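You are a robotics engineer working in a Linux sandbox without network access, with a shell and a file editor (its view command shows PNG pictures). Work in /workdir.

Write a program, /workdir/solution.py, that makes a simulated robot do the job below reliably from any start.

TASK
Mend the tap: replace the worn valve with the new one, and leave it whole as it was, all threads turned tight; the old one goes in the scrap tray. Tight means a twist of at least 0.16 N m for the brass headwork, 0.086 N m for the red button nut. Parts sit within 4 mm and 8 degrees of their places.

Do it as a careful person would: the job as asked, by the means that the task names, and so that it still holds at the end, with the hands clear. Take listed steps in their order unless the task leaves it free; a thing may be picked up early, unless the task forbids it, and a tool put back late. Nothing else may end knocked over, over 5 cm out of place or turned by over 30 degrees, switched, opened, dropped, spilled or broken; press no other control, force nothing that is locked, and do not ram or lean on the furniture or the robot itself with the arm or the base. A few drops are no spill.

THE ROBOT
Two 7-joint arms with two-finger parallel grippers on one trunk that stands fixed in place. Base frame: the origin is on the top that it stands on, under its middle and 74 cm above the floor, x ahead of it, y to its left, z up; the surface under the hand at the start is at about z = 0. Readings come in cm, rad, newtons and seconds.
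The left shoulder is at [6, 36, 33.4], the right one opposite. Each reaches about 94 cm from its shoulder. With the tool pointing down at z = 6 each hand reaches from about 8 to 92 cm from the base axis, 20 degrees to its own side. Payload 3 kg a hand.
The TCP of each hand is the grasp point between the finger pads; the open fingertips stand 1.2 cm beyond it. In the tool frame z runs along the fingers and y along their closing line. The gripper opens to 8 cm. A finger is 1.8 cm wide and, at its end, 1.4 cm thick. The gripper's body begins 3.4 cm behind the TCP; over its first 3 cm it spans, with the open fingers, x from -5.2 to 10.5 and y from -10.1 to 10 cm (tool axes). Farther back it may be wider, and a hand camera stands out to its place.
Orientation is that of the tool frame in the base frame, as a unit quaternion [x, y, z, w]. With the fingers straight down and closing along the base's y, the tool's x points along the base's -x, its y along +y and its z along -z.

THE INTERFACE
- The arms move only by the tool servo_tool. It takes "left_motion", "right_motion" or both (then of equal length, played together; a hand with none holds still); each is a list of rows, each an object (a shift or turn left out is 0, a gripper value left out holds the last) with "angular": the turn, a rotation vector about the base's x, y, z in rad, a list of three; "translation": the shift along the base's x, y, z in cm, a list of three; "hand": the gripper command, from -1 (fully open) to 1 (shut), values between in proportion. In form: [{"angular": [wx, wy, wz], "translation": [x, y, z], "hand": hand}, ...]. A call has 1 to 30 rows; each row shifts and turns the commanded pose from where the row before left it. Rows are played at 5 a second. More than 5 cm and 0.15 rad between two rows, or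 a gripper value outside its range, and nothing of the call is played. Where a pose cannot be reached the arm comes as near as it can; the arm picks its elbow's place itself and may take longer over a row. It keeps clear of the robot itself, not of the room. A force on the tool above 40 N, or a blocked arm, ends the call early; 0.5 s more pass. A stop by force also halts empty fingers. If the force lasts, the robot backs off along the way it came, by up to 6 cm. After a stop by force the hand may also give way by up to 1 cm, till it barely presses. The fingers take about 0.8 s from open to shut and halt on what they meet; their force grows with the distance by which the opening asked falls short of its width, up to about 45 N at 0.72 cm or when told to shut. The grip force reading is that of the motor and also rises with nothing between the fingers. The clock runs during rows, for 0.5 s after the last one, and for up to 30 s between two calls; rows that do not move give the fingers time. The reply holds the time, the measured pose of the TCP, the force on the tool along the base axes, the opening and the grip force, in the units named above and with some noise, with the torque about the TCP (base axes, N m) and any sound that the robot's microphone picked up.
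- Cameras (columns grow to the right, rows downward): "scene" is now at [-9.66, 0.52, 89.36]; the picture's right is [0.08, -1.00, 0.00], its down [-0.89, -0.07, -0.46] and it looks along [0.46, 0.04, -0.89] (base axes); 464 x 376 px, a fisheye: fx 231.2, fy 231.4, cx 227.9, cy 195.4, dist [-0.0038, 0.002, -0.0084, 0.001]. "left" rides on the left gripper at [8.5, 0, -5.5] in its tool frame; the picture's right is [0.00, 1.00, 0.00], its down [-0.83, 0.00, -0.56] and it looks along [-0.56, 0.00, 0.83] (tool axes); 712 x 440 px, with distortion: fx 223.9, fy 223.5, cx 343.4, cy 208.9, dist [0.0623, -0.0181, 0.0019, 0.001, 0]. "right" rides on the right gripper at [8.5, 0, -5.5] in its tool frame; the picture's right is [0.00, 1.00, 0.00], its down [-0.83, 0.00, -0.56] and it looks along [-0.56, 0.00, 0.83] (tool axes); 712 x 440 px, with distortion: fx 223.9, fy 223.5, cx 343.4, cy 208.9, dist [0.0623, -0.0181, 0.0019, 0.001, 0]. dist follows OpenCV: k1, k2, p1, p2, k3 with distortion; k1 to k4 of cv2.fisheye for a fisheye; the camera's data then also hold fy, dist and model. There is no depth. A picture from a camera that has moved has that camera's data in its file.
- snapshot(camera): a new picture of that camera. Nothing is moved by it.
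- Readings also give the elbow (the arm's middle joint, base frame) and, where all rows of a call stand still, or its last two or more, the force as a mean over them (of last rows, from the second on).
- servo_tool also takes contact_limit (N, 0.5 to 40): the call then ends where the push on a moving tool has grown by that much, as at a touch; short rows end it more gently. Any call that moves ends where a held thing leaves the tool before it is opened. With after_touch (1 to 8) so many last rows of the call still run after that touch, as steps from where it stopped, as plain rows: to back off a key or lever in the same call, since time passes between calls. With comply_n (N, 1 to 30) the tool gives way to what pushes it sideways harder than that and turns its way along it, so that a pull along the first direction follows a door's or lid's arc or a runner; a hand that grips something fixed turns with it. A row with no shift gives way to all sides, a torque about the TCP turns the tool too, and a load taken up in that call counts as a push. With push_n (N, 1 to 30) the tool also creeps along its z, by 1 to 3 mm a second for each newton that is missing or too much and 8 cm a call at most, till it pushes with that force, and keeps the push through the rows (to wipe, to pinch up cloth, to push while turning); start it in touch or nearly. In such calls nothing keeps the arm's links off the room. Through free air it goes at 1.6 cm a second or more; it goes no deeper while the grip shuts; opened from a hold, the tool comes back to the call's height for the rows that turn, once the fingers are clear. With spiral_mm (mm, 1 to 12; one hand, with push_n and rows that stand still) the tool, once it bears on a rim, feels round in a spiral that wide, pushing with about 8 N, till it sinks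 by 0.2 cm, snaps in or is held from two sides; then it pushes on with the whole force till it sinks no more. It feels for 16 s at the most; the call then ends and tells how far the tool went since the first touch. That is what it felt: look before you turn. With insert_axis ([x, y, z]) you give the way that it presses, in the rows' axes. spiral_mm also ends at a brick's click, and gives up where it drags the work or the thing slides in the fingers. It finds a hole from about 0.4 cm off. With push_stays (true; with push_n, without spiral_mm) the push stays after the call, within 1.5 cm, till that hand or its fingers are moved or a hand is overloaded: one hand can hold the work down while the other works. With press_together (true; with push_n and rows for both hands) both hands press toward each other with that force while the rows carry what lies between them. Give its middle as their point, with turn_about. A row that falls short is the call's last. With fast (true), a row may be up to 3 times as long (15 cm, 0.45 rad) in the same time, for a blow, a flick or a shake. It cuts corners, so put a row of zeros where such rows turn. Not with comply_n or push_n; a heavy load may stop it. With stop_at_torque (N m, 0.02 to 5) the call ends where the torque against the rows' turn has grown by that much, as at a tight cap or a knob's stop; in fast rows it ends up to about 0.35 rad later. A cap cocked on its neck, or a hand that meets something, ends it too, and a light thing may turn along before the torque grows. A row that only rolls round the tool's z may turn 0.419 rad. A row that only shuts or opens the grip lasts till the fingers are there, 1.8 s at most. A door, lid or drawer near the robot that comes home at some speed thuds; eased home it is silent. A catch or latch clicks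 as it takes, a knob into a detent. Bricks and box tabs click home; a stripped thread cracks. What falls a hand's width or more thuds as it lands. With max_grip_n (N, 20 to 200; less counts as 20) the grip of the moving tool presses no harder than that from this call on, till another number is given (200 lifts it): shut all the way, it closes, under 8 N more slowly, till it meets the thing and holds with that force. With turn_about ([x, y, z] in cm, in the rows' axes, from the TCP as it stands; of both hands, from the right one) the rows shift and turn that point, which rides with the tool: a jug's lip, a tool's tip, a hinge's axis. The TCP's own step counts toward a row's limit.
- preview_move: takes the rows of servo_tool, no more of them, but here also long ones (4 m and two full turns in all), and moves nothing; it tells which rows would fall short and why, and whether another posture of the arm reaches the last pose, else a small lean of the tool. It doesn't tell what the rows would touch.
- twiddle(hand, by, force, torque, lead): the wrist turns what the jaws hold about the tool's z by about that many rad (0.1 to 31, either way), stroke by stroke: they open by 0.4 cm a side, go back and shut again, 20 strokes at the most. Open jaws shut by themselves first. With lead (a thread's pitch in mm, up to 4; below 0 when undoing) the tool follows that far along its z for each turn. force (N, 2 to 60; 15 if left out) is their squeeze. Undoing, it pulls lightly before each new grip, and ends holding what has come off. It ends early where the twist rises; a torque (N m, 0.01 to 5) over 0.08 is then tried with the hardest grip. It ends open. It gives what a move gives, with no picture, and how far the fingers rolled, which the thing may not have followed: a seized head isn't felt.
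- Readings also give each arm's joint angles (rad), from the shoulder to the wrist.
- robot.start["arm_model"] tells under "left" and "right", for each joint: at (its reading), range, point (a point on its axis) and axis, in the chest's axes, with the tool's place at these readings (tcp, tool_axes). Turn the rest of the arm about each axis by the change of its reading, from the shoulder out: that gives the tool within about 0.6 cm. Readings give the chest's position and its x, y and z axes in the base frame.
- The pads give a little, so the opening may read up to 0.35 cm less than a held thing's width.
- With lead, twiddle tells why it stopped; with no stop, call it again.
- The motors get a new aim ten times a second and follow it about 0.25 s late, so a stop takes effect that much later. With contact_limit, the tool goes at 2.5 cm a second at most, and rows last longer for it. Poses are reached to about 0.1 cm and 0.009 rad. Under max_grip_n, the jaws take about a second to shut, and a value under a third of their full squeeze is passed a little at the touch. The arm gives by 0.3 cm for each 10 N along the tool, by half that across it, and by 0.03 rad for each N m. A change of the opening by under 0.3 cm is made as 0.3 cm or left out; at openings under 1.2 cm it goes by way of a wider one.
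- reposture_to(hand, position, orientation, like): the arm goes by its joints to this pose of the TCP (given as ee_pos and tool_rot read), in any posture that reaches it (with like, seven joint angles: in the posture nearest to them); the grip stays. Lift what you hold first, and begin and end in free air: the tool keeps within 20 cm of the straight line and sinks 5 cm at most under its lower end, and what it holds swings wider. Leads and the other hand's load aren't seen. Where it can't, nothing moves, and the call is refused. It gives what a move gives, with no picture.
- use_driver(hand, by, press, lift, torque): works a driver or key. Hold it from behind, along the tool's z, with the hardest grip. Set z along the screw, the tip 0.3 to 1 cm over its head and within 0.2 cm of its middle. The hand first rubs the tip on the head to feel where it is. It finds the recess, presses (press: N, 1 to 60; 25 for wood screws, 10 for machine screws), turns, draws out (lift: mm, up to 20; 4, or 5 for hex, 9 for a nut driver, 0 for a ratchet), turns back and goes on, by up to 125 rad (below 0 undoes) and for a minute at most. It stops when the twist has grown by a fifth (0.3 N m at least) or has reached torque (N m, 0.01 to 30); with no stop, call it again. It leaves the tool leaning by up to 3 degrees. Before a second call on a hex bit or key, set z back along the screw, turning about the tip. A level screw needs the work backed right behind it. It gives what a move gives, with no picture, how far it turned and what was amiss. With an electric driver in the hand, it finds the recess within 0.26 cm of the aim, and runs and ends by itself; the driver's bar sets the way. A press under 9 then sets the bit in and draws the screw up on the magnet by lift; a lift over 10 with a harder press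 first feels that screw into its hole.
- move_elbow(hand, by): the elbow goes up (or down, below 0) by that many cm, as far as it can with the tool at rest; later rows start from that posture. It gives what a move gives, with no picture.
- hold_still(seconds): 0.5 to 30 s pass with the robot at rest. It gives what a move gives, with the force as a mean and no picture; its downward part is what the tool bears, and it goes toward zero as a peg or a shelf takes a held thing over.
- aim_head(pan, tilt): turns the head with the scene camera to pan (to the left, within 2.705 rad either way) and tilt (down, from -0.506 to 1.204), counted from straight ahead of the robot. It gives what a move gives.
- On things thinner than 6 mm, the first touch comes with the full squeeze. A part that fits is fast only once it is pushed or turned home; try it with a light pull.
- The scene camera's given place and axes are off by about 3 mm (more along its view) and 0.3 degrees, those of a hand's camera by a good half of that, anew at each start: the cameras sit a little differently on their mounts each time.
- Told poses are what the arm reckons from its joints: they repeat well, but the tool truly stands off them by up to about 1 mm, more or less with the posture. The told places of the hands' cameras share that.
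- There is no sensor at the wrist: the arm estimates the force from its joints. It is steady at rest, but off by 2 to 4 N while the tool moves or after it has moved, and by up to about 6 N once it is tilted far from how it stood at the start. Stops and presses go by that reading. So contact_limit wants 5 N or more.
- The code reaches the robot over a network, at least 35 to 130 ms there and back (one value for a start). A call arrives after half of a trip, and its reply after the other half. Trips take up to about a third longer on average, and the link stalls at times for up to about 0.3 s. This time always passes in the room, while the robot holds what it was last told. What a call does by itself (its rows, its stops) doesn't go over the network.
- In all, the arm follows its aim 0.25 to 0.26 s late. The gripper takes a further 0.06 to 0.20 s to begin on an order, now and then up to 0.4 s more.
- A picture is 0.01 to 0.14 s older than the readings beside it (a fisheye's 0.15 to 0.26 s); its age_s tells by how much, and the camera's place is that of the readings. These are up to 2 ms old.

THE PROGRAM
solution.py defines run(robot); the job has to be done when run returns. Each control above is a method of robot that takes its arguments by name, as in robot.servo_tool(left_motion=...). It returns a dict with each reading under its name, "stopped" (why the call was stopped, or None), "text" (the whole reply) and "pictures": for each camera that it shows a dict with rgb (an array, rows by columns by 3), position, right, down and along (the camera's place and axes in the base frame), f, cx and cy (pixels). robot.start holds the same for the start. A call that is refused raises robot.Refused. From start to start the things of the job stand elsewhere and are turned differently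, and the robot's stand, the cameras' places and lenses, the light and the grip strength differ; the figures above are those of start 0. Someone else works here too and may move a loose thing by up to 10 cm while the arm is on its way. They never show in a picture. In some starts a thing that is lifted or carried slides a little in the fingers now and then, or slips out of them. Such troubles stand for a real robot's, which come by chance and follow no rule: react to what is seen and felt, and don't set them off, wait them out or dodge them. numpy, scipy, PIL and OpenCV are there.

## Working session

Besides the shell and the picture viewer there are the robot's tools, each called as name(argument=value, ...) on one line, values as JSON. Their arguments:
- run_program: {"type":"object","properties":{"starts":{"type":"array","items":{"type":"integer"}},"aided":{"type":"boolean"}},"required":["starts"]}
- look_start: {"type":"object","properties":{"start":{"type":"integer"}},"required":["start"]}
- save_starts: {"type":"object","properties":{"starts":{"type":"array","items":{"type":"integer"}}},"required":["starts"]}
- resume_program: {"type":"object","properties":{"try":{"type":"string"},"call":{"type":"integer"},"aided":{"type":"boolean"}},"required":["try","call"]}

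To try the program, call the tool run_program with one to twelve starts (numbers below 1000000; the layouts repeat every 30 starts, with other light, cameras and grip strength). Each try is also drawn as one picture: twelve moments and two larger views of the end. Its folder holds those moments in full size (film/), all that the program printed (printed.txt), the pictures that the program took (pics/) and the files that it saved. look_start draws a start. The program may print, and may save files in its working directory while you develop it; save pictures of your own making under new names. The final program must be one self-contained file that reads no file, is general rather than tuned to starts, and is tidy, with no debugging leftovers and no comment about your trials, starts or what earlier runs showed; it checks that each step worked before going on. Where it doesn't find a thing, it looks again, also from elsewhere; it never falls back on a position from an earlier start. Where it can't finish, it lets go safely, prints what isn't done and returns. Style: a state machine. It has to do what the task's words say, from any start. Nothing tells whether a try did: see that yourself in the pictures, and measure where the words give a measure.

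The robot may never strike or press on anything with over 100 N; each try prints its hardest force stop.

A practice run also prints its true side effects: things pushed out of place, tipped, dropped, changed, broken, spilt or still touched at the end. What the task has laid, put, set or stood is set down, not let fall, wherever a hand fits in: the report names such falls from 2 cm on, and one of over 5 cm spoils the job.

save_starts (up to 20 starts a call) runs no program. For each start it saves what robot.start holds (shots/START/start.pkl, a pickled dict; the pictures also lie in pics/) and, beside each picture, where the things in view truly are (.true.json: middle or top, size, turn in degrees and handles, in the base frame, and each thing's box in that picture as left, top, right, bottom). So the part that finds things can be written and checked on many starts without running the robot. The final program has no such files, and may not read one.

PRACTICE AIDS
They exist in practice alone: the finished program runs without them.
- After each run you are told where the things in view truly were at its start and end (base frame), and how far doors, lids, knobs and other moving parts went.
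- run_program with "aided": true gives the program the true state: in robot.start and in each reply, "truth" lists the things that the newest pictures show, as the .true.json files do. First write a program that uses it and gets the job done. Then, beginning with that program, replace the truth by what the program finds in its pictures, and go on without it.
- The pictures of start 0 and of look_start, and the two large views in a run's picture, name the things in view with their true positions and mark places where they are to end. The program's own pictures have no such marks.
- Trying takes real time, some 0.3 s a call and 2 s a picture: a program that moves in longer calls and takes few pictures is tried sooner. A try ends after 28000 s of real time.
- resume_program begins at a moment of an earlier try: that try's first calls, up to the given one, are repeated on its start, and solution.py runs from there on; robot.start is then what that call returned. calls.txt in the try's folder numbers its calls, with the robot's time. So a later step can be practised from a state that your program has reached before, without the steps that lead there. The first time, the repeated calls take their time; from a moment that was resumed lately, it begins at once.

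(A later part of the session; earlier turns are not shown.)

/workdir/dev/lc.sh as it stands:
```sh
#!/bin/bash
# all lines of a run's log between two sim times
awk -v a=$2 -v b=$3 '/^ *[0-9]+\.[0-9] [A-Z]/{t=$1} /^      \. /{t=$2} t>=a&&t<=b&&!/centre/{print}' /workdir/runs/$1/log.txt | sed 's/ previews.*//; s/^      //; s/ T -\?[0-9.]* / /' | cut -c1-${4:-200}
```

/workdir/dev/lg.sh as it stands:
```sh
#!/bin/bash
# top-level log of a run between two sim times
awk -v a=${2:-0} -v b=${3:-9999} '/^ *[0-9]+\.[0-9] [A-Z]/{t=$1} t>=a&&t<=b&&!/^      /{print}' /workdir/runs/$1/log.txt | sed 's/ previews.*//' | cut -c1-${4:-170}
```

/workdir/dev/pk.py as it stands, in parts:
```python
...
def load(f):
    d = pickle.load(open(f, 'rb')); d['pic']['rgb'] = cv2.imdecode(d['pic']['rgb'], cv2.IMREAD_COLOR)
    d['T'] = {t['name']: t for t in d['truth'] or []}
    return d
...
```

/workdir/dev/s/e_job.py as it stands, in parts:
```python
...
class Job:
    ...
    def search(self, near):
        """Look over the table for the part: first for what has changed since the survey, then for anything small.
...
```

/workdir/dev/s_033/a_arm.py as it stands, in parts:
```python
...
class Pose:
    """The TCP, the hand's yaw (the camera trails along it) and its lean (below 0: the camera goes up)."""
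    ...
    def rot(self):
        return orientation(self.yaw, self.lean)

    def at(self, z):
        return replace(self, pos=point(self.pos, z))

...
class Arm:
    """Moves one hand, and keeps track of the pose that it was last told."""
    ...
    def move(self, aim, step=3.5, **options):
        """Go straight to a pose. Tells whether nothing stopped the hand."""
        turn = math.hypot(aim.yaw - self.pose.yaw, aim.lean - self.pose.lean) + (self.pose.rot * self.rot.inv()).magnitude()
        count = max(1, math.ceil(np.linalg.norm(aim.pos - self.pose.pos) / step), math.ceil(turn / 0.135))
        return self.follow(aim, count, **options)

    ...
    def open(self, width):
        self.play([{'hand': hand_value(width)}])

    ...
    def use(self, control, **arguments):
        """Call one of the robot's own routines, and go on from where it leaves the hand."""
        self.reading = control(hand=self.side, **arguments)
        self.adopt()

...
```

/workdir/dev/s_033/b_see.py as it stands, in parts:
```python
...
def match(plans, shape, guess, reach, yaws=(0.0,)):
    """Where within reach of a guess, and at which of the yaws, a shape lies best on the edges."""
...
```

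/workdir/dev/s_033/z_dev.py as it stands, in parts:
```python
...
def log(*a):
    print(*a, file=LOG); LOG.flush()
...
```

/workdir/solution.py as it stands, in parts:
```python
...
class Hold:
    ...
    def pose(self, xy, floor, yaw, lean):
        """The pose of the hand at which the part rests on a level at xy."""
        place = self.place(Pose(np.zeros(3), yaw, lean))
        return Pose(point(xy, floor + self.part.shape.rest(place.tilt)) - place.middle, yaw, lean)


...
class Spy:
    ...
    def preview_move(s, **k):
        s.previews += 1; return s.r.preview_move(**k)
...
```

```bash
cd /workdir; dev/lc.sh 036_start64 395 450 230; echo; dev/lc.sh 036_start73 425 470 230
```

```text
.  395.2 servo 1   [21.52, -10.68, 13.5] F [-1.1, -0.9, 0.3] w 8.0 q [0.6, -0.4, 0.5, 3.0, 0.4, 0.5, -1.4] 
.  398.9 servo 15 [-1.0]  [27.49, 38.42, 13.52] F [-1.1, -1.6, 0.1] w 8.0 q [1.1, 1.0, 0.4, 1.1, -0.4, 1.1, 0.8] 
.  399.6 servo 1   [27.44, 38.48, 10.65] F [-1.1, -1.2, 1.0] w 8.0 q [1.1, 1.1, 0.4, 1.1, -0.4, 1.1, 0.8] 
find_part 1 [22.74, 34.94, 2.55] yaw 3 tilt 0 score 0.68
find_part 1 [22.75, 34.95, 2.55] yaw -1 tilt 0 score 0.68
   examine [22.5, 35.1] -> [22.75, 34.95, 2.55] yaw -1 tilt 0 score 0.68 | true -
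 399.6 PICK new valve
   first_in_reach [22.75, 34.95, 3.8] yaw 0.79 lean 0.00
.  403.9 servo 2 [0.4]  [22.69, 34.88, 8.99] F [-0.6, -1.0, -0.3] w 5.86 q [0.6, 1.2, 1.1, 1.3, -1.1, 1.2, 1.0] 
.  404.7 servo 1 [0.4]  [22.77, 34.85, 9.0] F [-0.8, -0.5, 0.6] w 4.1 q [0.6, 1.2, 1.1, 1.3, -1.1, 1.2, 1.0] 
.  405.4 servo 1   [22.76, 34.93, 8.3] F [-0.6, 0.1, 0.2] w 2.62 q [0.7, 1.2, 1.1, 1.3, -1.1, 1.2, 1.0] 
.  407.8 servo 9  {'contact_limit': 9} [22.7, 34.88, 3.86] F [0.4, -1.3, 1.0] w 2.3 q [0.7, 1.3, 1.0, 1.3, -1.1, 1.1, 1.0] 
.  409.4 servo 1 [1.0] {'max_grip_n': 22} [22.7, 34.88, 3.85] F [0.3, -1.3, 0.9] w 0.54 q [0.7, 1.3, 1.0, 1.3, -1.1, 1.1, 1.0] 
.  410.6 servo 3   [22.73, 34.89, 5.4] F [0.1, -1.7, -1.6] w 0.54 q [0.7, 1.3, 1.0, 1.3, -1.1, 1.2, 1.0] 
 410.6 FIT new valve
.  413.3 servo 3   [22.77, 34.89, 9.31] F [-1.3, -0.6, -0.5] w 0.54 q [0.6, 1.2, 1.1, 1.3, -1.1, 1.2, 1.0] 
.  414.1 servo 15   [22.76, 34.9, 9.3] F [-1.3, -0.6, -0.5] w 0.54 q [0.6, 1.2, 1.1, 1.3, -1.1, 1.2, 1.0] 
   TROUBLE in first_in_reach : it found no way there; nothing moved
   TROUBLE in fit : it found no way there; nothing moved
 414.1 RECOVER new valve
.  415.4 servo 2   [22.75, 34.91, 11.31] F [-1.5, -1.2, -1.7] w 0.54 q [0.6, 1.4, 1.4, 1.3, -1.4, 1.4, 1.1] 
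.  418.9 servo 15   [35.96, -10.02, 28.05] F [-0.3, -0.2, 0.3] w 0.54 q [-1.0, 1.4, 2.0, 2.5, -1.1, 1.6, 0.8] 
   TROUBLE in recover : it found no way there; nothing moved
 418.9 RECOVER new valve
.  419.8 servo 1   [35.96, -10.02, 28.04] F [0.0, -1.1, -0.2] w 0.54 q [-1.0, 1.4, 2.0, 2.5, -1.1, 1.6, 0.8] 
.  420.5 servo 1   [36.04, -10.0, 27.96] F [-0.7, -0.9, -0.4] w 0.54 q [-1.0, 1.4, 2.0, 2.5, -1.1, 1.6, 0.8] 
   TROUBLE in recover : it found no way there; nothing moved
 420.5 RECOVER new valve
.  421.4 servo 1   [36.04, -10.01, 27.95] F [-0.7, -1.4, -0.5] w 0.54 q [-1.0, 1.4, 2.0, 2.5, -1.1, 1.6, 0.8] 
.  422.2 servo 1   [36.05, -10.01, 27.96] F [-0.7, -1.4, -0.5] w 0.54 q [-1.0, 1.4, 2.0, 2.5, -1.1, 1.6, 0.8] 
   TROUBLE in recover : it found no way there; nothing moved
 422.2 RECOVER new valve
.  423.0 servo 1   [36.05, -10.01, 27.96] F [-0.8, -1.4, -0.5] w 0.54 q [-1.0, 1.4, 2.0, 2.5, -1.1, 1.6, 0.8] 
.  423.8 servo 1   [35.9, -9.96, 28.05] F [1.0, -2.0, -1.2] w 0.54 q [-1.0, 1.4, 2.0, 2.5, -1.1, 1.6, 0.8] 
   TROUBLE in recover : it found no way there; nothing moved
 423.8 RECOVER new valve
.  424.7 servo 1   [35.9, -9.97, 28.05] F [0.5, -0.6, -0.3] w 0.54 q [-1.0, 1.4, 2.0, 2.5, -1.1, 1.6, 0.8] 
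.  425.4 servo 1   [36.03, -10.03, 28.04] F [-0.2, -1.1, -0.5] w 0.54 q [-1.0, 1.4, 2.0, 2.5, -1.1, 1.6, 0.8] 
   TROUBLE in recover : it found no way there; nothing moved
 425.4 RECOVER new valve
.  426.3 servo 1   [36.03, -10.03, 28.04] F [-0.2, -1.0, -0.5] w 0.54 q [-1.0, 1.4, 2.0, 2.5, -1.1, 1.6, 0.8] 
.  427.1 servo 1   [36.04, -10.0, 27.92] F [0.2, -1.8, -0.4] w 0.54 q [-1.0, 1.4, 2.0, 2.5, -1.1, 1.6, 0.8] 
   TROUBLE in recover : it found no way there; nothing moved
 427.1 RECOVER new valve
.  427.9 servo 1   [36.05, -10.0, 27.91] F [-0.5, -1.5, -0.3] w 0.54 q [-1.0, 1.4, 2.0, 2.5, -1.1, 1.6, 0.8] 
.  428.7 servo 1   [35.96, -10.06, 28.03] F [-0.1, -1.8, -1.0] w 0.54 q [-1.0, 1.4, 2.0, 2.5, -1.1, 1.6, 0.8] 
.  435.0 repos 0  {'hand': 'right', 'position': [36.0, -10.0, 28.0], 'orientation': [-0.38084742704575464, 0.9246378952393357, 0.0, 0.0], 'like': [0.714090698612158, -0.2, 0.0, 2.5, 0.0, 0.8, -0.06733454099668457]} [35.95, -10.01,
 435.0 SET_DOWN new valve
   first_in_reach [49.65, -32.44, 2.9] yaw 0.78 lean 0.00
.  437.7 servo 9   [49.73, -32.5, 15.4] F [-1.5, -1.0, 1.4] w 0.54 q [0.4, 0.0, -0.3, 2.6, 0.0, 0.5, -0.7] 
.  438.6 servo 2   [49.77, -32.41, 10.22] F [-0.4, -0.7, 0.4] w 0.54 q [0.4, 0.2, -0.3, 2.6, 0.1, 0.4, -0.8] 
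.  441.6 servo 12  {'contact_limit': 9} [49.7, -32.45, 4.43] F [-1.6, -2.0, 0.1] w 0.54 q [0.4, 0.3, -0.2, 2.6, 0.3, 0.3, -0.9] 
.  444.8 servo 16  {'contact_limit': 6} [49.75, -32.4, 2.89] F [-0.2, -2.2, 0.9] w 0.54 q [0.3, 0.4, -0.2, 2.5, 0.3, 0.2, -0.9] stopped in row 13 (right hand): the force on the tool changed by as much as was asked; the
.  445.5 servo 1   [49.74, -32.39, 2.89] F [-0.2, -2.2, 0.9] w 0.54 q [0.3, 0.4, -0.2, 2.5, 0.3, 0.2, -0.9] 
.  446.6 servo 1 [0.4624999999999999]  [49.69, -32.41, 2.9] F [-0.1, -2.0, 1.5] w 2.14 q [0.3, 0.4, -0.2, 2.6, 0.3, 0.2, -0.9] 
.  447.9 servo 3   [49.69, -32.42, 8.58] F [-0.6, -0.9, -0.3] w 2.14 q [0.4, 0.2, -0.3, 2.6, 0.2, 0.4, -0.8] 
 447.9 FIND new valve
   first_in_reach [53.9, -28.2, 9.65] yaw 0.78 lean 0.00
.  448.8 servo 1   [49.69, -32.41, 8.99] F [-0.9, -1.4, -2.1] w 2.14 q [0.4, 0.2, -0.3, 2.6, 0.2, 0.4, -0.8] 
.  449.7 servo 2 [-1.0]  [53.95, -28.17, 9.63] F [-1.6, -1.8, -0.9] w 8.0 q [0.5, 0.3, -0.3, 2.4, 0.2, 0.4, -0.7] 
find_part 1 [49.77, -32.42, 1.65] yaw 0 tilt 0 score 0.78
find_part 1 [49.77, -32.42, 1.65] yaw -2 tilt 0 score 0.78
   examine [49.7, -32.4] -> [49.77, -32.42, 1.65] yaw -2 tilt 0 score 0.78 | true -
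 449.7 PICK new valve
   first_in_reach [49.77, -32.42, 2.9] yaw 0.79 lean 0.00

.  428.2 servo 2 [0.4]  [26.96, 36.92, 9.01] F [-0.2, 0.6, -0.8] w 5.56 q [0.7, 1.3, 1.0, 1.1, -1.0, 1.2, 1.3] 
.  429.0 servo 1 [0.4]  [27.01, 37.01, 9.03] F [-0.5, -0.6, -0.4] w 3.49 q [0.7, 1.3, 1.0, 1.1, -1.0, 1.2, 1.3] 
.  429.9 servo 1   [27.03, 36.97, 8.29] F [-0.1, 0.4, 1.3] w 2.45 q [0.7, 1.3, 1.0, 1.1, -1.0, 1.2, 1.3] 
.  432.2 servo 9  {'contact_limit': 9} [26.98, 36.99, 3.87] F [-0.1, -0.5, 1.9] w 2.45 q [0.8, 1.3, 0.9, 1.1, -1.0, 1.2, 1.3] 
.  434.4 servo 1 [1.0] {'max_grip_n': 22} [26.97, 36.99, 3.81] F [-0.6, -0.3, 1.1] w 0.54 q [0.8, 1.3, 0.9, 1.1, -1.0, 1.2, 1.3] 
.  435.5 servo 1 [0.4]  [26.97, 36.99, 3.8] F [-1.1, 0.2, 0.1] w 2.45 q [0.8, 1.3, 1.0, 1.1, -1.1, 1.2, 1.3] 
.  436.9 servo 4   [26.99, 36.95, 3.78] F [1.6, 0.4, -0.1] w 2.45 q [0.7, 1.4, 1.1, 1.1, -1.2, 1.2, -0.3] 
.  439.4 servo 1 [1.0] {'max_grip_n': 22} [27.02, 36.95, 3.83] F [0.4, 0.1, -0.7] w 0.54 q [0.7, 1.4, 1.1, 1.1, -1.2, 1.2, -0.3] 
.  440.6 servo 3   [26.99, 36.93, 5.3] F [0.1, -0.1, 0.0] w 0.54 q [0.7, 1.4, 1.1, 1.1, -1.2, 1.2, -0.3] 
 440.6 FIT new valve
.  445.2 servo 3   [26.97, 36.99, 13.2] F [0.3, 0.2, -0.1] w 0.54 q [0.6, 1.5, 1.5, 1.1, -1.5, 1.5, -0.2] 
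.  448.9 servo 15   [36.0, -10.02, 27.95] F [0.1, -1.1, 0.3] w 0.54 q [-1.0, 1.4, 2.0, 2.5, -1.2, 1.7, -0.4] 
   TROUBLE in first_in_reach : it found no way there; nothing moved
   TROUBLE in fit : it found no way there; nothing moved
 448.9 RECOVER new valve
.  449.8 servo 1   [36.03, -10.01, 27.96] F [0.1, -0.8, 0.8] w 0.54 q [-1.0, 1.4, 2.0, 2.5, -1.2, 1.7, -0.4] 
.  450.6 servo 1   [36.0, -10.0, 28.05] F [-1.4, 0.0, 0.5] w 0.54 q [-1.0, 1.4, 2.0, 2.5, -1.2, 1.7, -0.4] 
   TROUBLE in recover : it found no way there; nothing moved
 450.6 RECOVER new valve
.  451.6 servo 1   [36.01, -10.0, 28.03] F [0.0, 0.0, 0.2] w 0.54 q [-1.0, 1.4, 2.0, 2.5, -1.1, 1.7, -0.4] 
.  452.4 servo 1   [36.01, -9.99, 28.04] F [-0.1, 0.2, 0.2] w 0.54 q [-1.0, 1.4, 2.0, 2.5, -1.1, 1.7, -0.4] 
   TROUBLE in recover : it found no way there; nothing moved
 452.4 RECOVER new valve
.  453.4 servo 1   [36.01, -9.99, 28.04] F [-0.8, -1.5, 0.2] w 0.54 q [-1.0, 1.4, 2.0, 2.5, -1.2, 1.7, -0.4] 
.  454.2 servo 1   [36.03, -10.0, 27.92] F [0.7, -0.9, 0.0] w 0.54 q [-1.0, 1.4, 2.0, 2.5, -1.2, 1.7, -0.4] 
.  459.8 repos 0  {'hand': 'right', 'position': [36.0, -10.0, 28.0], 'orientation': [-0.83112181168191, 0.5560904010559613, 0.0, 0.0], 'like': [0.714090698612158, -0.2, 0.0, 2.5, 0.0, 0.8, -1.2481532466250478]} [36.01, -10.04, 28.
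 459.8 SET_DOWN new valve
   first_in_reach [52.17, -17.65, 2.9] yaw 1.96 lean 0.00
.  462.1 servo 7   [52.19, -17.61, 15.4] F [-0.9, 0.7, 0.3] w 0.54 q [0.6, 0.1, -0.2, 2.4, 0.0, 0.6, -1.6] 
.  463.1 servo 2   [52.15, -17.61, 10.18] F [-0.7, 0.4, -0.6] w 0.54 q [0.5, 0.3, -0.2, 2.4, 0.1, 0.5, -1.6] 
.  466.2 servo 12  {'contact_limit': 9} [52.16, -17.67, 4.4] F [0.7, 2.3, 0.9] w 0.54 q [0.5, 0.4, -0.1, 2.4, 0.1, 0.3, -1.7] 
.  469.2 servo 16  {'contact_limit': 6} [52.17, -17.6, 2.9] F [0.2, -0.5, 1.6] w 0.54 q [0.5, 0.5, -0.1, 2.4, 0.2, 0.3, -1.7] stopped in row 12 (right hand): the force on the tool changed by as much as was asked; the
.  470.0 servo 1   [52.17, -17.6, 2.9] F [0.2, -0.2, 1.5] w 0.54 q [0.5, 0.5, -0.1, 2.4, 0.2, 0.3, -1.7] 
```

```bash
cd /workdir; grep -c "found no way" runs/03[2-6]*/log.txt | grep -v ":0"; grep -c " repos " runs/03[2-6]*/log.txt | tr '\n' ' '; python3 - <<'E'
import pickle,glob
s=pickle.load(open(sorted(glob.glob('/workdir/shots/*/start.pkl'))[0],'rb'))
import pprint; pprint.pprint(s['arm_model']['right'],width=170)
E
```

```text
runs/033_start64/log.txt:6
runs/036_start64/log.txt:11
runs/036_start69/log.txt:1
runs/036_start70/log.txt:4
runs/036_start72/log.txt:12
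runs/036_start73/log.txt:4
runs/032_start13/log.txt:0 runs/032_start15/log.txt:6 runs/032_start16/log.txt:8 runs/032_start19/log.txt:6 runs/032_start20/log.txt:15 runs/032_start21/log.txt:5 runs/032_start22/log.txt:3 runs/032_start24/log.txt:6 runs/032_start25/log.txt:6 runs/032_start27/log.txt:3 runs/032_start9/log.txt:6 runs/033_start43/log.txt:11 runs/033_start60/log.txt:27 runs/033_start61/log.txt:13 runs/033_start62/log.txt:46 runs/033_start63/log.txt:18 runs/033_start64/log.txt:17 runs/033_start65/log.txt:13 runs/033_start66/log.txt:35 runs/034_start63/log.txt:10 runs/034_start64/log.txt:17 runs/034_start66/log.txt:13 runs/034_start67/log.txt:38 runs/034_start68/log.txt:11 runs/034_start69/log.txt:19 runs/034_start70/log.txt:21 runs/034_start71/log.txt:15 runs/035_start68/log.txt:47 runs/035_start69/log.txt:2 runs/036_start64/log.txt:46 runs/036_start69/log.txt:23 runs/036_start70/log.txt:16 runs/036_start71/log.txt:19 runs/036_start72/log.txt:25 runs/036_start73/log.txt:35 {'at': [0.33283, -0.10489, 0.08692, 1.96838, 0.0096, 1.27741, 0.4187],
 'axis': [[0.0, 0.0, 1.0],
          [-0.3268, 0.9451, 0.0],
          [-0.0989, -0.0342, 0.9945],
          [-0.4072, 0.9133, -0.0091],
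          [0.8755, 0.3875, -0.2889],
          [-0.4047, 0.9145, 0.0001],
          [0.0002, 0.0002, -1.0]],
 'point': [[6.0, -36.0, 0.0], [6.0, -36.0, 0.0], [2.87, -37.08, 31.43], [10.36, -33.73, 32.29], [46.13, -17.82, 29.09], [46.13, -17.82, 29.09], [54.18, -14.25, 18.4]],
 'range': [[-2.86234, 2.86234], [-1.72788, 1.72788], [-2.86234, 2.86234], [0.10472, 3.03687], [-2.86234, 2.86234], [-0.57596, 3.12414], [-3.64774, 2.07694]],
 'slides': [False, False, False, False, False, False, False],
 'tcp': [54.18, -14.25, 8.4],
 'tool_axes': [[-1.0, 0.0022, -0.0002], [0.0022, 1.0, 0.0002], [0.0002, 0.0002, -1.0]]}
```

```bash
cd /workdir; grep -n "t=41[0-9]\| 41[0-9]\.[0-9]" runs/036_start64/calls.txt | head -20 | cut -c1-200; head -3 runs/036_start64/calls.txt | cut -c1-200; grep -l move_elbow -r dev runs/*/solution.py runs/*/*.py 2>/dev/null | head
```

```text
271:271 410.6 s servo_tool
272:272 410.7 s preview_move
273:273 410.8 s preview_move
274:274 410.8 s preview_move
275:275 410.9 s preview_move
276:276 411.0 s preview_move
277:277 411.1 s preview_move
278:278 411.2 s preview_move
279:279 411.3 s preview_move
280:280 411.4 s preview_move
281:281 411.5 s preview_move
282:282 411.5 s preview_move
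283:283 411.6 s preview_move
284:284 411.7 s preview_move
285:285 411.8 s preview_move
286:286 411.9 s preview_move
287:287 412.0 s preview_move
288:288 412.1 s preview_move
289:289 412.2 s preview_move
290:290 412.2 s preview_move
1 1.0 s servo_tool
2 2.9 s servo_tool
3 3.7 s servo_tool
dev/j2.py
runs/023_start0/solution.py
runs/023_start2/solution.py
runs/023_start26/solution.py
runs/023_start28/solution.py
runs/023_start29/solution.py
runs/023_start8/solution.py
runs/023_start0/solution.py
runs/023_start2/solution.py
runs/023_start26/solution.py
```

```bash
cd /workdir; grep -n -B3 -A8 move_elbow dev/j2.py | head -50; grep -h -i "elbow" runs/023_start*/log.txt runs/023_start*/printed.txt 2>/dev/null | head -10 | cut -c1-250;  grep -h " move_ " runs/023_start*/log.txt | head | cut -c1-250
```

```text
1-class Job2(Job):
2-    def reset(s):
3-        a = s.arm; q = a.reading['right_joint angles']; t = a.reading['t']
4:        a.reading = s.robot.move_elbow(hand='right', by=15)
5-        log('   elbow', q, '->', a.reading['right_joint angles'], 'dt %.1f' % (a.reading['t'] - t), 'err', r2(a.measured - a.pos), a.reading['stopped'])
6-    def put(s, part, xy, yaw, floor=0.0, lean=0.0):
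7-        a = s.arm
8-        if part is WORN: xy = np.array([s.c('white washing tub')[0] - 8, s.c('white washing tub')[1] - 38]); lean = 0
9-        for k in range(3):
10-            step = (3.5, 2.0)[(k + s.flip) % 2]
11-            a.move(z=a.pos[2] + 1.5, step=0.5); a.move(z=part.clear, step=3)
12-            ang = s.rng.uniform(0.8, 2.0); u = heading(ang)
   elbow [-0.199, 0.002, 0.398, 2.386, 0.005, 0.752, 0.194] -> [-0.199, 0.0, 0.398, 2.384, 0.005, 0.754, 0.194] dt 0.8 err [0.01, -0.01, 0.06] None
   elbow [-0.644, -0.3, 0.731, 2.639, 0.293, 0.756, -0.154] -> [-0.3, -0.244, 0.375, 2.644, 0.133, 0.733, -0.033] dt 1.3 err [0.1, 0.07, -0.02] None
   elbow [-0.208, -0.052, 0.529, 2.44, 0.037, 0.749, -1.204] -> [-0.208, -0.052, 0.529, 2.442, 0.037, 0.749, -1.204] dt 0.8 err [-0.03, 0.04, 0.01] None
   elbow [-0.187, -0.3, 0.616, 2.662, 0.25, 0.744, -1.276] -> [0.374, -0.25, 0.035, 2.669, 0.007, 0.724, -1.096] dt 1.6 err [-0.01, 0.01, 0.0] None
   elbow [-1.36, 0.454, 2.169, 2.665, -0.515, 0.813, -0.267] -> [-1.709, 0.323, 2.532, 2.684, -0.265, 0.744, -0.45] dt 1.3 err [-0.01, -0.02, -0.04] None
   elbow [0.124, 0.054, 0.321, 2.32, -0.023, 0.771, -1.04] -> [0.124, 0.054, 0.321, 2.321, -0.023, 0.771, -1.04] dt 0.9 err [0.01, 0.08, 0.03] None
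   elbow [0.127, -0.382, 0.344, 2.772, 0.188, 0.744, -1.189] -> [0.129, -0.384, 0.344, 2.772, 0.188, 0.744, -1.19] dt 0.9 err [0.02, 0.03, 0.07] None
   elbow [-0.101, 0.22, 0.679, 2.159, -0.183, 0.819, -0.806] -> [-0.101, 0.218, 0.681, 2.159, -0.183, 0.819, -0.806] dt 0.9 err [-0.16, -0.12, -0.08] None
   elbow [-0.262, -0.197, 0.792, 2.546, 0.204, 0.747, -1.133] -> [-0.26, -0.199, 0.792, 2.548, 0.204, 0.747, -1.134] dt 0.9 err [0.11, 0.0, 0.04] None
   elbow [-1.051, -0.543, 1.656, 2.278, 0.689, 0.939, 0.164] -> [-1.82, -0.068, 2.471, 2.318, 0.059, 0.768, 0.606] dt 2.1 err [-0.04, -0.0, -0.03] None
```

```bash
cd /workdir; cp solution.py dev/last_inj.py; cat dev/s/a_arm.py > solution.py; cat >> solution.py <<'E'
def run(robot):
    a = Arm(robot, 'right')
    def st(tag):
        r = a.reading; print(tag, r['t'], r['right_ee_pos'], 'q', np.round(a.joints, 2).tolist(), 'elbow', r['right_elbow'], r['stopped'])
    def pv(poses):
        rows = [{'translation': (after.pos - before.pos).tolist(), 'angular': (after.rot * before.rot.inv()).as_rotvec().tolist()}
                for before, after in zip([a.pose, *poses], poses)]
        print(robot.preview_move(right_motion=rows)['text'][:420])
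    st('start')
    pv([a.pose.at(16)])
    pv([a.pose.at(9), Pose(np.array([30.8, 14.6, 16]), 0.8)])
    pv([a.pose.at(9), Pose(np.array([30, 35, 9]), 0.8), Pose(np.array([30, 35, 16]), 0.8), Pose(np.array([30.8, 14.6, 16]), 0.8)])
    a.use(robot.move_elbow, by=30); st('elbow')
    pv([a.pose.at(16)])
    a.move(a.pose.at(9)); st('up')
    a.move(Pose(np.array([30, 35, 9]), 0.8)); st('out')
    a.use(robot.move_elbow, by=30); st('elbow')
    a.move(a.pose.at(22)); st('up')
    a.move(Pose(np.array([33, 12, 25]), 0.8)); st('mid')
    a.use(robot.move_elbow, by=30); st('elbow')
    a.move(Pose(np.array([36, -10, 28]), 0.8)); st('rest')
E
```

```text
(no output)
```

resume_program(try="036_start64", call=271, aided=true)

```text
start 64: the program crashed; ended at 414 s after 6 calls; force stops 0; side effects: tp valve is still touched; picture: runs/037_start64/film.png
truly, at the start (base frame, cm): pillar tap middle [29.4, 15.2, 4.8], turned -114.0 degrees; new valve middle [22.7, 35.0, 2.6], turned -89.0 degrees; bell cover middle [30.8, 14.6, 11.0], turned -114.0 degrees; black spindle collar middle [30.8, 14.6, 13.1], turned -114.0 degrees; cross handle middle [30.8, 14.6, 14.4], turned -114.0 degrees; red button nut middle [30.8, 14.6, 15.6], turned -114.0 degrees; scrap top [23.7, -16.5, 0.4], turned -78.0 degrees; tap leaflet middle [43.1, 52.2, 13.3], turned -87.0 degrees; orange t-shirt middle [54.3, 13.9, 3.6], its own corners (two of the hem, then the upper outer ends) [[46.4, 13.5, 0.5], [53.6, 14.3, 0.5], [59.2, 4.1, 0.5], [48.8, 21.6, 0.5]], the middle of its top edge [62.7, 11.6, 0.9], 21% lying open; white washing tub middle [54.0, 13.0, 4.5], turned -90.0 degrees; spares board middle [22.7, 35.0, 0.5], turned -89.0 degrees
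truly, at the end (base frame, cm): pillar tap middle [29.4, 15.2, 4.8], turned -114.0 degrees; new valve middle [22.9, 35.0, 6.0], turned -89.0 degrees; bell cover middle [40.6, -29.4, 1.5], turned -114.0 degrees; black spindle collar middle [46.7, -22.4, 0.6], turned -143.0 degrees; cross handle middle [39.7, -15.4, 0.7], turned -144.0 degrees; red button nut middle [27.6, -1.5, 0.6], turned -45.0 degrees; scrap top [23.7, -16.5, 0.4], turned -78.0 degrees; spares board middle [22.8, 34.9, 0.5], turned -89.0 degrees; tap leaflet middle [43.1, 52.2, 13.3], turned -87.0 degrees; orange t-shirt middle [54.3, 13.9, 3.6], its own corners (two of the hem, then the upper outer ends) [[46.4, 13.5, 0.5], [53.6, 14.3, 0.5], [59.2, 4.1, 0.5], [48.8, 21.6, 0.5]], the middle of its top edge [62.7, 11.6, 0.9], 21% lying open; white washing tub middle [54.0, 13.0, 4.5], turned -90.0 degrees
start 410.6 [22.74, 34.9, 5.38] q [0.66, 1.29, 1.04, 1.32, -1.13, 1.16, 1.03] elbow [26.4, -11.01, 38.08] None
right hand would fall short: row 1 (row 1: the arm would meet the other arm; short by 6.6 cm and 0.0 rad; no clear posture reaches the last pose from here; it does with the tool turned by [0.0, 0.262, 0.0] rad about the base axes)
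right hand would fall short: row 2 (row 2: the arm would meet the robot's body; short by 22.9 cm and 0.017 rad; another posture of the arm reaches the last pose)
every row is in reach
elbow 412.3 [22.73, 34.9, 5.38] q [1.0, 0.99, 0.45, 1.37, -0.48, 0.89, 0.79] elbow [19.42, -8.38, 44.5] None
right hand would fall short: row 1 (row 1: the arm would meet the other arm; short by 7.1 cm and 0.0 rad; no clear posture reaches the last pose from here; it does with the tool turned by [0.0, 0.262, 0.0] rad about the base axes)
Traceback (most recent call last):
  File "solution.py", line 198, in run
    a.move(a.pose.at(9)); st('up')
    ~~~~~~^^^^^^^^^^^^^^
  File "solution.py", line 161, in move
    return self.follow(aim, count, **options)
           ~~~~~~~~~~~^^^^^^^^^^^^^^^^^^^^^^^
  File "solution.py", line 154, in follow
    raise OutOfReach
<run_path>.OutOfReach: the hand cannot get there
```

```bash
cd /workdir; cat dev/s/a_arm.py > solution.py; cat >> solution.py <<'E'
def run(robot):
    a = Arm(robot, 'right'); l = Arm(robot, 'left')
    def st(tag):
        r = l.reading; print(tag, r['t'], r['left_ee_pos'], 'q', np.round(l.joints, 2).tolist(), 'elbow', r['left_elbow'], r['stopped'])
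    def pv(poses):
        rows = [{'translation': (after.pos - before.pos).tolist(), 'angular': (after.rot * before.rot.inv()).as_rotvec().tolist()}
                for before, after in zip([a.pose, *poses], poses)]
        print('   ', robot.preview_move(right_motion=rows)['text'][:120])
    for p, yaw in (([38, 50, 46], 0), ([45, 50, 50], 0), ([38, 62, 50], 0.4), ([25, 72, 50], 1.0), ([5, 78, 50], 1.5), ([45, 36, 55], 0.0), ([60, 50, 50], 0.0)):
        try: l.move(Pose(np.array(p, float), yaw))
        except Trouble as e: print(e)
        st('left')
        pv([a.pose.at(24)])
        pv([a.pose.at(9), Pose(np.array([30.8, 14.6, 16]), 0.8)])
        if p[0] == 45 and p[1] == 36: break
E
```

```text
(no output)
```

resume_program(try="036_start64", call=271, aided=true)

```text
start 64: the program ran to its end; ended at 421 s after 18 calls; force stops 2, the hardest at 43 N; side effects: tp valve is still touched; picture: runs/038_start64/film.png
truly, at the start (base frame, cm): pillar tap middle [29.4, 15.2, 4.8], turned -114.0 degrees; new valve middle [22.7, 35.0, 2.6], turned -89.0 degrees; bell cover middle [30.8, 14.6, 11.0], turned -114.0 degrees; black spindle collar middle [30.8, 14.6, 13.1], turned -114.0 degrees; cross handle middle [30.8, 14.6, 14.4], turned -114.0 degrees; red button nut middle [30.8, 14.6, 15.6], turned -114.0 degrees; scrap top [23.7, -16.5, 0.4], turned -78.0 degrees; tap leaflet middle [43.1, 52.2, 13.3], turned -87.0 degrees; orange t-shirt middle [54.3, 13.9, 3.6], its own corners (two of the hem, then the upper outer ends) [[46.4, 13.5, 0.5], [53.6, 14.3, 0.5], [59.2, 4.1, 0.5], [48.8, 21.6, 0.5]], the middle of its top edge [62.7, 11.6, 0.9], 21% lying open; white washing tub middle [54.0, 13.0, 4.5], turned -90.0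 degrees; spares board middle [22.7, 35.0, 0.5], turned -89.0 degrees
truly, at the end (base frame, cm): pillar tap middle [29.4, 15.2, 4.8], turned -114.0 degrees; new valve middle [22.8, 35.0, 4.0], turned -89.0 degrees; bell cover middle [40.6, -29.4, 1.5], turned -114.0 degrees; black spindle collar middle [46.7, -22.4, 0.6], turned -143.0 degrees; cross handle middle [39.7, -15.4, 0.7], turned -144.0 degrees; brass headwork middle [53.5, -14.2, 1.3], turned 67.0 degrees; worn valve middle [25.0, -15.5, 2.1], turned -114.0 degrees; scrap top [23.7, -16.5, 0.4], turned -78.0 degrees; spares board middle [22.8, 34.9, 0.5], turned -89.0 degrees; tap leaflet middle [43.1, 52.2, 13.3], turned -87.0 degrees; orange t-shirt middle [54.3, 13.9, 3.6], its own corners (two of the hem, then the upper outer ends) [[46.4, 13.5, 0.5], [53.6, 14.3, 0.5], [59.2, 4.1, 0.5], [48.8, 21.6, 0.5]], the middle of its top edge [62.7, 11.6, 0.9], 21% lying open; white washing tub middle [54.0, 13.0, 4.5], turned -90.0 degrees
left 412.1 [37.96, 50.05, 45.96] q [-0.14, -0.68, -0.2, 2.36, -0.13, 1.46, -0.28] elbow [-7.7, 35.78, 63.0] None
    right hand would fall short: row 1 (row 1: the arm would meet the other arm; short by 14.7 cm and 0.0 rad; another postu
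    right hand would fall short: row 2 (row 2: the arm would meet the robot's body; short by 22.9 cm and 0.017 rad; another 
left 413.4 [44.96, 50.11, 50.03] q [-0.1, -0.46, -0.19, 2.09, -0.09, 1.5, -0.26] elbow [-0.8, 36.91, 65.3] None
    right hand would fall short: row 1 (row 1: the arm would meet the other arm; short by 14.5 cm and 0.0 rad; another postu
    right hand would fall short: row 2 (row 2: the arm would meet the robot's body; short by 22.9 cm and 0.017 rad; another 
left 414.8 [37.91, 62.12, 50.0] q [-0.27, -0.48, -0.32, 2.1, -0.15, 1.51, -0.14] elbow [-2.2, 36.39, 65.0] None
    right hand would fall short: row 1 (row 1: the arm would meet the other arm; short by 16.3 cm and 0.0 rad; another postu
    right hand would fall short: row 1, 2 (row 1: the arm would meet the other arm; short by 1.4 cm and 0.0 rad; another pos
left 416.6 [26.38, 70.88, 50.06] q [-0.49, -0.54, -0.41, 2.12, -0.22, 1.52, 0.13] elbow [-4.21, 34.29, 64.4] stopped in row 5 (left hand): the force on the tool passed its limit at 40 N (the readings are from after the stop); the commanded pose is now the measured one
    right hand would fall short: row 1 (row 1: the arm would meet the other arm; short by 18.5 cm and 0.0 rad; no clear post
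    right hand would fall short: row 1, 2 (row 1: the arm would meet the other arm; short by 3.5 cm and 0.0 rad; another pos
left 417.8 [23.59, 71.52, 50.08] q [-0.51, -0.58, -0.43, 2.15, -0.26, 1.52, 0.17] elbow [-5.4, 33.5, 63.89] stopped in row 3 (left hand): the force on the tool passed its limit at 43 N (the readings are from after the stop); the commanded pose is now the measured one
    right hand would fall short: row 1 (row 1: the arm would meet the other arm; short by 18.6 cm and 0.0 rad; no clear post
    right hand would fall short: row 1, 2 (row 1: the arm would meet the other arm; short by 3.6 cm and 0.0 rad; another pos
left 420.9 [45.07, 35.92, 55.03] q [-0.05, -0.49, 0.04, 2.0, 0.02, 1.63, -0.02] elbow [-1.48, 35.28, 65.2] None
    right hand would fall short: row 1 (row 1: the arm would meet the other arm; short by 16.3 cm and 0.0 rad; another postu
    right hand would fall short: row 1, 2 (row 1: the arm would meet the other arm; short by 1.2 cm and 0.0 rad; another pos
```

View /workdir/runs/036_start64/film.png

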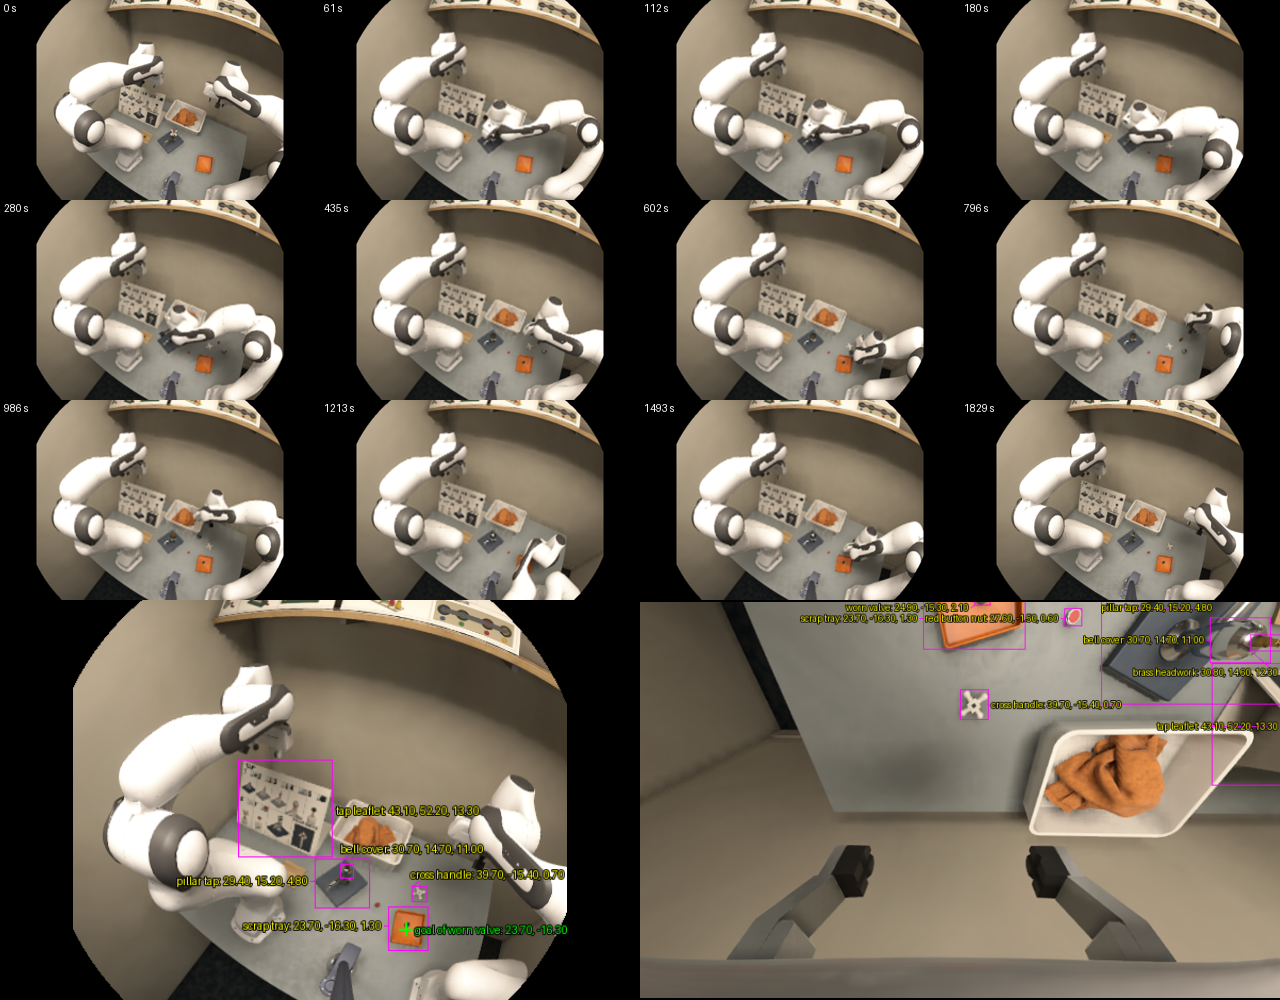

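```bash
cd /workdir; dev/lg.sh 036_start64 520 1830 150 | grep -v "feel\|first_in_reach \[" | awk '{printf "%s\n", $0}' | grep -v "RECOVER\|found no way" | head -150 | cut -c1-130
```

```text
 540.0 FIND brass headwork
   examine [48.7, -34.4] -> [48.71, -34.25, 3.35] yaw 129 tilt 0 score 0.52 | true -
 543.2 PICK brass headwork
 564.3 FIT brass headwork
   INJECTED DROP brass headwork [44.46, -22.68, 15.99] lean -0.38
   TROUBLE in fit : injected drop
 577.8 FIND spindle collar
   examine [46.7, -22.4] -> None | true -
   examine [33.3, -24.2] -> None | true -
 610.1 FETCH spindle collar
   TROUBLE in fetch : stopped in row 11 (right hand): the force on the tool changed by as much as was asked; the commanded pose no
 630.2 FIND bell cover
   examine [40.7, -29.4] -> [40.58, -29.46, 1.5] yaw 5 tilt 0 score 0.55 | true -
 633.4 FIND cross handle
   examine [39.8, -15.5] -> [39.73, -15.46, 0.65] yaw 36 tilt 0 score 0.64 | true -
 638.4 FIND brass headwork
   examine [44.4, -22.7] -> None | true -
   examine [33.4, -24.3] -> [33.28, -24.98, 1.3] yaw 281 tilt 90 score 0.45 | true -
 668.2 FETCH brass headwork
 687.5 SET_DOWN brass headwork
 713.6 FIND brass headwork
   examine [49.7, -22.4] -> None | true -
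   examine [32.7, -24.7] -> [32.74, -26.13, 1.0] yaw 281 tilt 103 score 0.47 | true -
 744.3 PICK brass headwork
 761.2 SET_DOWN brass headwork
 774.5 SET_DOWN brass headwork
 792.9 FIND brass headwork
   examine [49.7, -24.4] -> [49.32, -23.23, 3.35] yaw 105 tilt 0 score 0.57 | true -
 796.3 PICK brass headwork
 818.6 FIT brass headwork
   contact - wanted 67 axis [30.78, 14.61]
 829.6 SCREW brass headwork
 870.1 TIGHTEN_HEADWORK brass headwork
   see_on_tap [30.8, 14.55, 12.25] yaw 72 tilt 0 score 0.54 | true -
   see_on_tap [30.79, 14.56, 12.25] yaw 72 tilt 0 score 0.59 | true -
   INJECTED square error 120
 918.9 CHECK brass headwork
 926.6 FIND bell cover
   examine [40.6, -29.5] -> [40.66, -29.46, 1.5] yaw 8 tilt 0 score 0.83 | true -
 931.8 PICK bell cover
 946.2 FIT bell cover
   INJECTED DROP bell cover [35.6, -6.91, 19.4] lean -0.22
   TROUBLE in fit : injected drop
 961.2 FIND cross handle
   examine [39.7, -15.5] -> [39.83, -15.46, 0.65] yaw 36 tilt 0 score 0.67 | true -
 963.8 FIND red button nut
   examine [27.6, -1.5] -> [27.75, -1.52, 0.6] yaw 1 tilt 0 score 1.11 | true -
 968.3 FIND bell cover
   examine [35.6, -6.8] -> None | true -
   examine [44.9, -5.0] -> [43.49, -4.12, 1.5] yaw -1 tilt 180 score 0.64 | true -
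 999.7 PICK bell cover
   TROUBLE in first_in_reach : the hand cannot get there
   TROUBLE in pick : the hand cannot get there
1009.5 FIND bell cover
   examine [43.5, -4.1] -> [43.43, -4.13, 1.5] yaw 4 tilt 180 score 0.65 | true -
1022.3 FETCH bell cover
1039.2 SET_DOWN bell cover
1064.3 FIND bell cover
   examine [45.7, -25.4] -> [45.65, -25.09, 1.5] yaw 0 tilt 180 score 0.62 | true -
1076.2 PICK bell cover
1089.6 SET_DOWN bell cover
1112.2 FIND bell cover
   examine [47.7, -22.4] -> [47.67, -22.44, 2.05] yaw 269 tilt 90 score 0.44 | true -
1124.3 PICK bell cover
1136.2 SET_DOWN bell cover
1160.1 FIND bell cover
   examine [43.7, -26.4] -> [43.55, -26.63, 1.5] yaw -3 tilt 0 score 0.78 | true -
1162.9 PICK bell cover
1178.2 FIT bell cover
1196.2 CHECK bell cover
1209.2 FIND spindle collar
   examine [33.3, -24.2] -> None | true -
   examine [25.9, -22.7] -> None | true -
   examine [23.5, -23.2] -> None | true -
1256.7 FETCH spindle collar
   TROUBLE in fetch : it is not between the fingers
1281.1 FIND spindle collar
   examine [25.9, -22.7] -> None | true -
   examine [29.6, -21.1] -> None | true -
   examine [25.9, -22.2] -> None | true -
   examine [27.0, -9.8] -> [27.02, -10.83, 1.42] yaw 104 tilt 90 score 0.61 | true -
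1362.5 PICK spindle collar
   TROUBLE in pick : stopped in row 12 (right hand): the force on the tool changed by as much as was asked; the commanded pose now
1377.5 FIND spindle collar
   examine [27.0, -10.8] -> None | true -
   examine [27.1, -9.7] -> None | true -
   examine [29.5, -21.3] -> None | true -
   examine [25.7, -22.2] -> None | true -
1436.5 FETCH spindle collar
   TROUBLE in first_in_reach : the hand cannot get there
   TROUBLE in fetch : the hand cannot get there
1448.2 FIND spindle collar
   examine [27.1, -9.7] -> None | true -
   examine [27.1, -9.8] -> None | true -
   examine [22.8, 35.2] -> None | true -
   examine [29.5, -21.1] -> None | true -
   examine [25.8, -22.3] -> None | true -
1522.7 FETCH spindle collar
   TROUBLE in first_in_reach : the hand cannot get there
   TROUBLE in fetch : the hand cannot get there
1533.9 FIND spindle collar
   examine [27.1, -9.8] -> None | true -
   examine [27.1, -9.8] -> None | true -
   examine [29.6, -21.2] -> None | true -
   examine [22.7, 35.1] -> None | true -
   examine [22.6, -22.8] -> None | true -
1610.2 FETCH spindle collar
   TROUBLE in first_in_reach : the hand cannot get there
   TROUBLE in fetch : the hand cannot get there
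1621.5 FIND spindle collar
   examine [27.1, -9.8] -> None | true -
   examine [22.7, 35.1] -> None | true -
   examine [29.7, -21.1] -> None | true -
   examine [22.5, -22.8] -> None | true -
1683.8 FETCH spindle collar
   TROUBLE in fetch : stopped in row 11 (right hand): the force on the tool changed by as much as was asked; the commanded pose no
1703.3 FIND spindle collar
   examine [29.7, -21.1] -> None | true -
   examine [29.7, -21.3] -> None | true -
   examine [25.9, -22.4] -> None | true -
1762.7 FETCH spindle collar
   TROUBLE in fetch : stopped in row 12 (right hand): the force on the tool changed by as much as was asked; the commanded pose no
1781.0 FIND spindle collar
   examine [29.7, -21.3] -> None | true -
   examine [29.7, -21.1] -> None | true -
1806.0 FETCH spindle collar
   TROUBLE in fetch : stopped in row 11 (right hand): the force on the tool passed its limit at 40 N (the readings are from after 
1824.4 GIVE_UP spindle collar
1825.9 FINISH spindle collar
END 1829.3 troubles {'red button nut': 2, 'cross handle': 3, 'spindle collar': 25, 'bell cover': 9, 'brass headwork': 11, 'worn va
```

```bash
cd /workdir; python3 - <<'E'
import glob,re
for f in sorted(glob.glob('runs/0[23]*/log.txt')):
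    L=open(f).read().split('\n')
    for i,l in enumerate(L):
        if 'left the tool' in l and l.startswith('      .'):
            st=[x for x in L[:i] if re.match(r' *\d+\.\d [A-Z]',x)]
            prev=[x for x in L[:i] if x.startswith('      .')]
            g=[x for x in prev if 'max_grip' in x]
            def pos(x): 
                m=re.search(r'\[(-?[\d.]+), (-?[\d.]+), (-?[\d.]+)\] F',x); return [float(v) for v in m.groups()] if m else None
            def t(x): return float(x.split()[1])
            try: print(f[5:-8], ' '.join(st[-1].split()[1:4])[:28] if st else '', 'grip', pos(g[-1]), 'lost', pos(l), 'after %.1f s'%(t(l)-t(g[-1])), re.search(r"max_grip_n': (\d+)",g[-1]).group(1))
            except Exception as e: print(f, e)
E
```

```text
025_start33 FIND worn valve grip [25.62, 16.13, 16.33] lost [25.62, 16.1, 18.22] after 32.2 s 22
025_start44 SET_DOWN bell cover grip [29.28, 20.61, 12.31] lost [46.36, -9.24, 19.38] after 5.2 s 22
029_start41 SET_DOWN spindle collar grip [26.77, 22.81, 13.88] lost [31.77, 7.85, 4.24] after 6.9 s 22
029_start44 FIT red button grip [31.55, 6.7, 1.39] lost [31.47, 6.66, 13.84] after 2.7 s 22
029_start56 RECOVER brass headwork grip [57.25, -8.64, 3.58] lost [31.24, 9.46, 14.74] after 17.9 s 22
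031_start37 TAKE bell cover grip [22.93, 15.91, 12.37] lost [22.97, 15.87, 13.86] after 1.2 s 22
031_start42 TAKE bell cover grip [20.13, 10.07, 12.3] lost [20.17, 10.06, 13.78] after 1.3 s 22
031_start42 SET_DOWN brass headwork grip [42.71, -16.88, 1.44] lost [42.7, -16.92, 12.6] after 3.1 s 22
031_start53 FIT new valve grip [37.8, -36.99, 2.91] lost [37.93, -36.95, 13.71] after 3.1 s 22
031_start53 SET_DOWN bell cover grip [52.56, -16.62, 2.78] lost [52.46, -16.64, 15.24] after 2.9 s 22
032_start15 FIT brass headwork grip [25.58, -3.37, 3.41] lost [25.59, -3.44, 14.22] after 2.7 s 22
032_start20 FETCH new valve grip [23.91, 11.26, 10.94] lost [23.15, 31.12, 2.37] after 162.9 s 22
032_start20 FIT new valve grip [41.04, -38.87, 2.95] lost [37.89, -29.76, 15.47] after 4.3 s 22
033_start66 SET_DOWN bell cover grip [18.71, 15.98, 12.29] lost [26.22, 4.79, 19.38] after 4.2 s 22
034_start67 SET_DOWN cross handle grip [33.45, -6.5, 1.29] lost [37.2, -11.75, 13.8] after 4.1 s 22
035_start68 SET_DOWN bell cover grip [43.5, -24.91, 1.89] lost [42.43, -21.87, 8.04] after 5.0 s 22
036_start70 FIT brass headwork grip [60.37, -26.94, 3.44] lost [33.74, 6.1, 15.9] after 7.5 s 22
036_start71 SET_DOWN brass headwork grip [54.09, -12.47, 1.35] lost [53.06, -13.22, 9.42] after 4.8 s 22
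```

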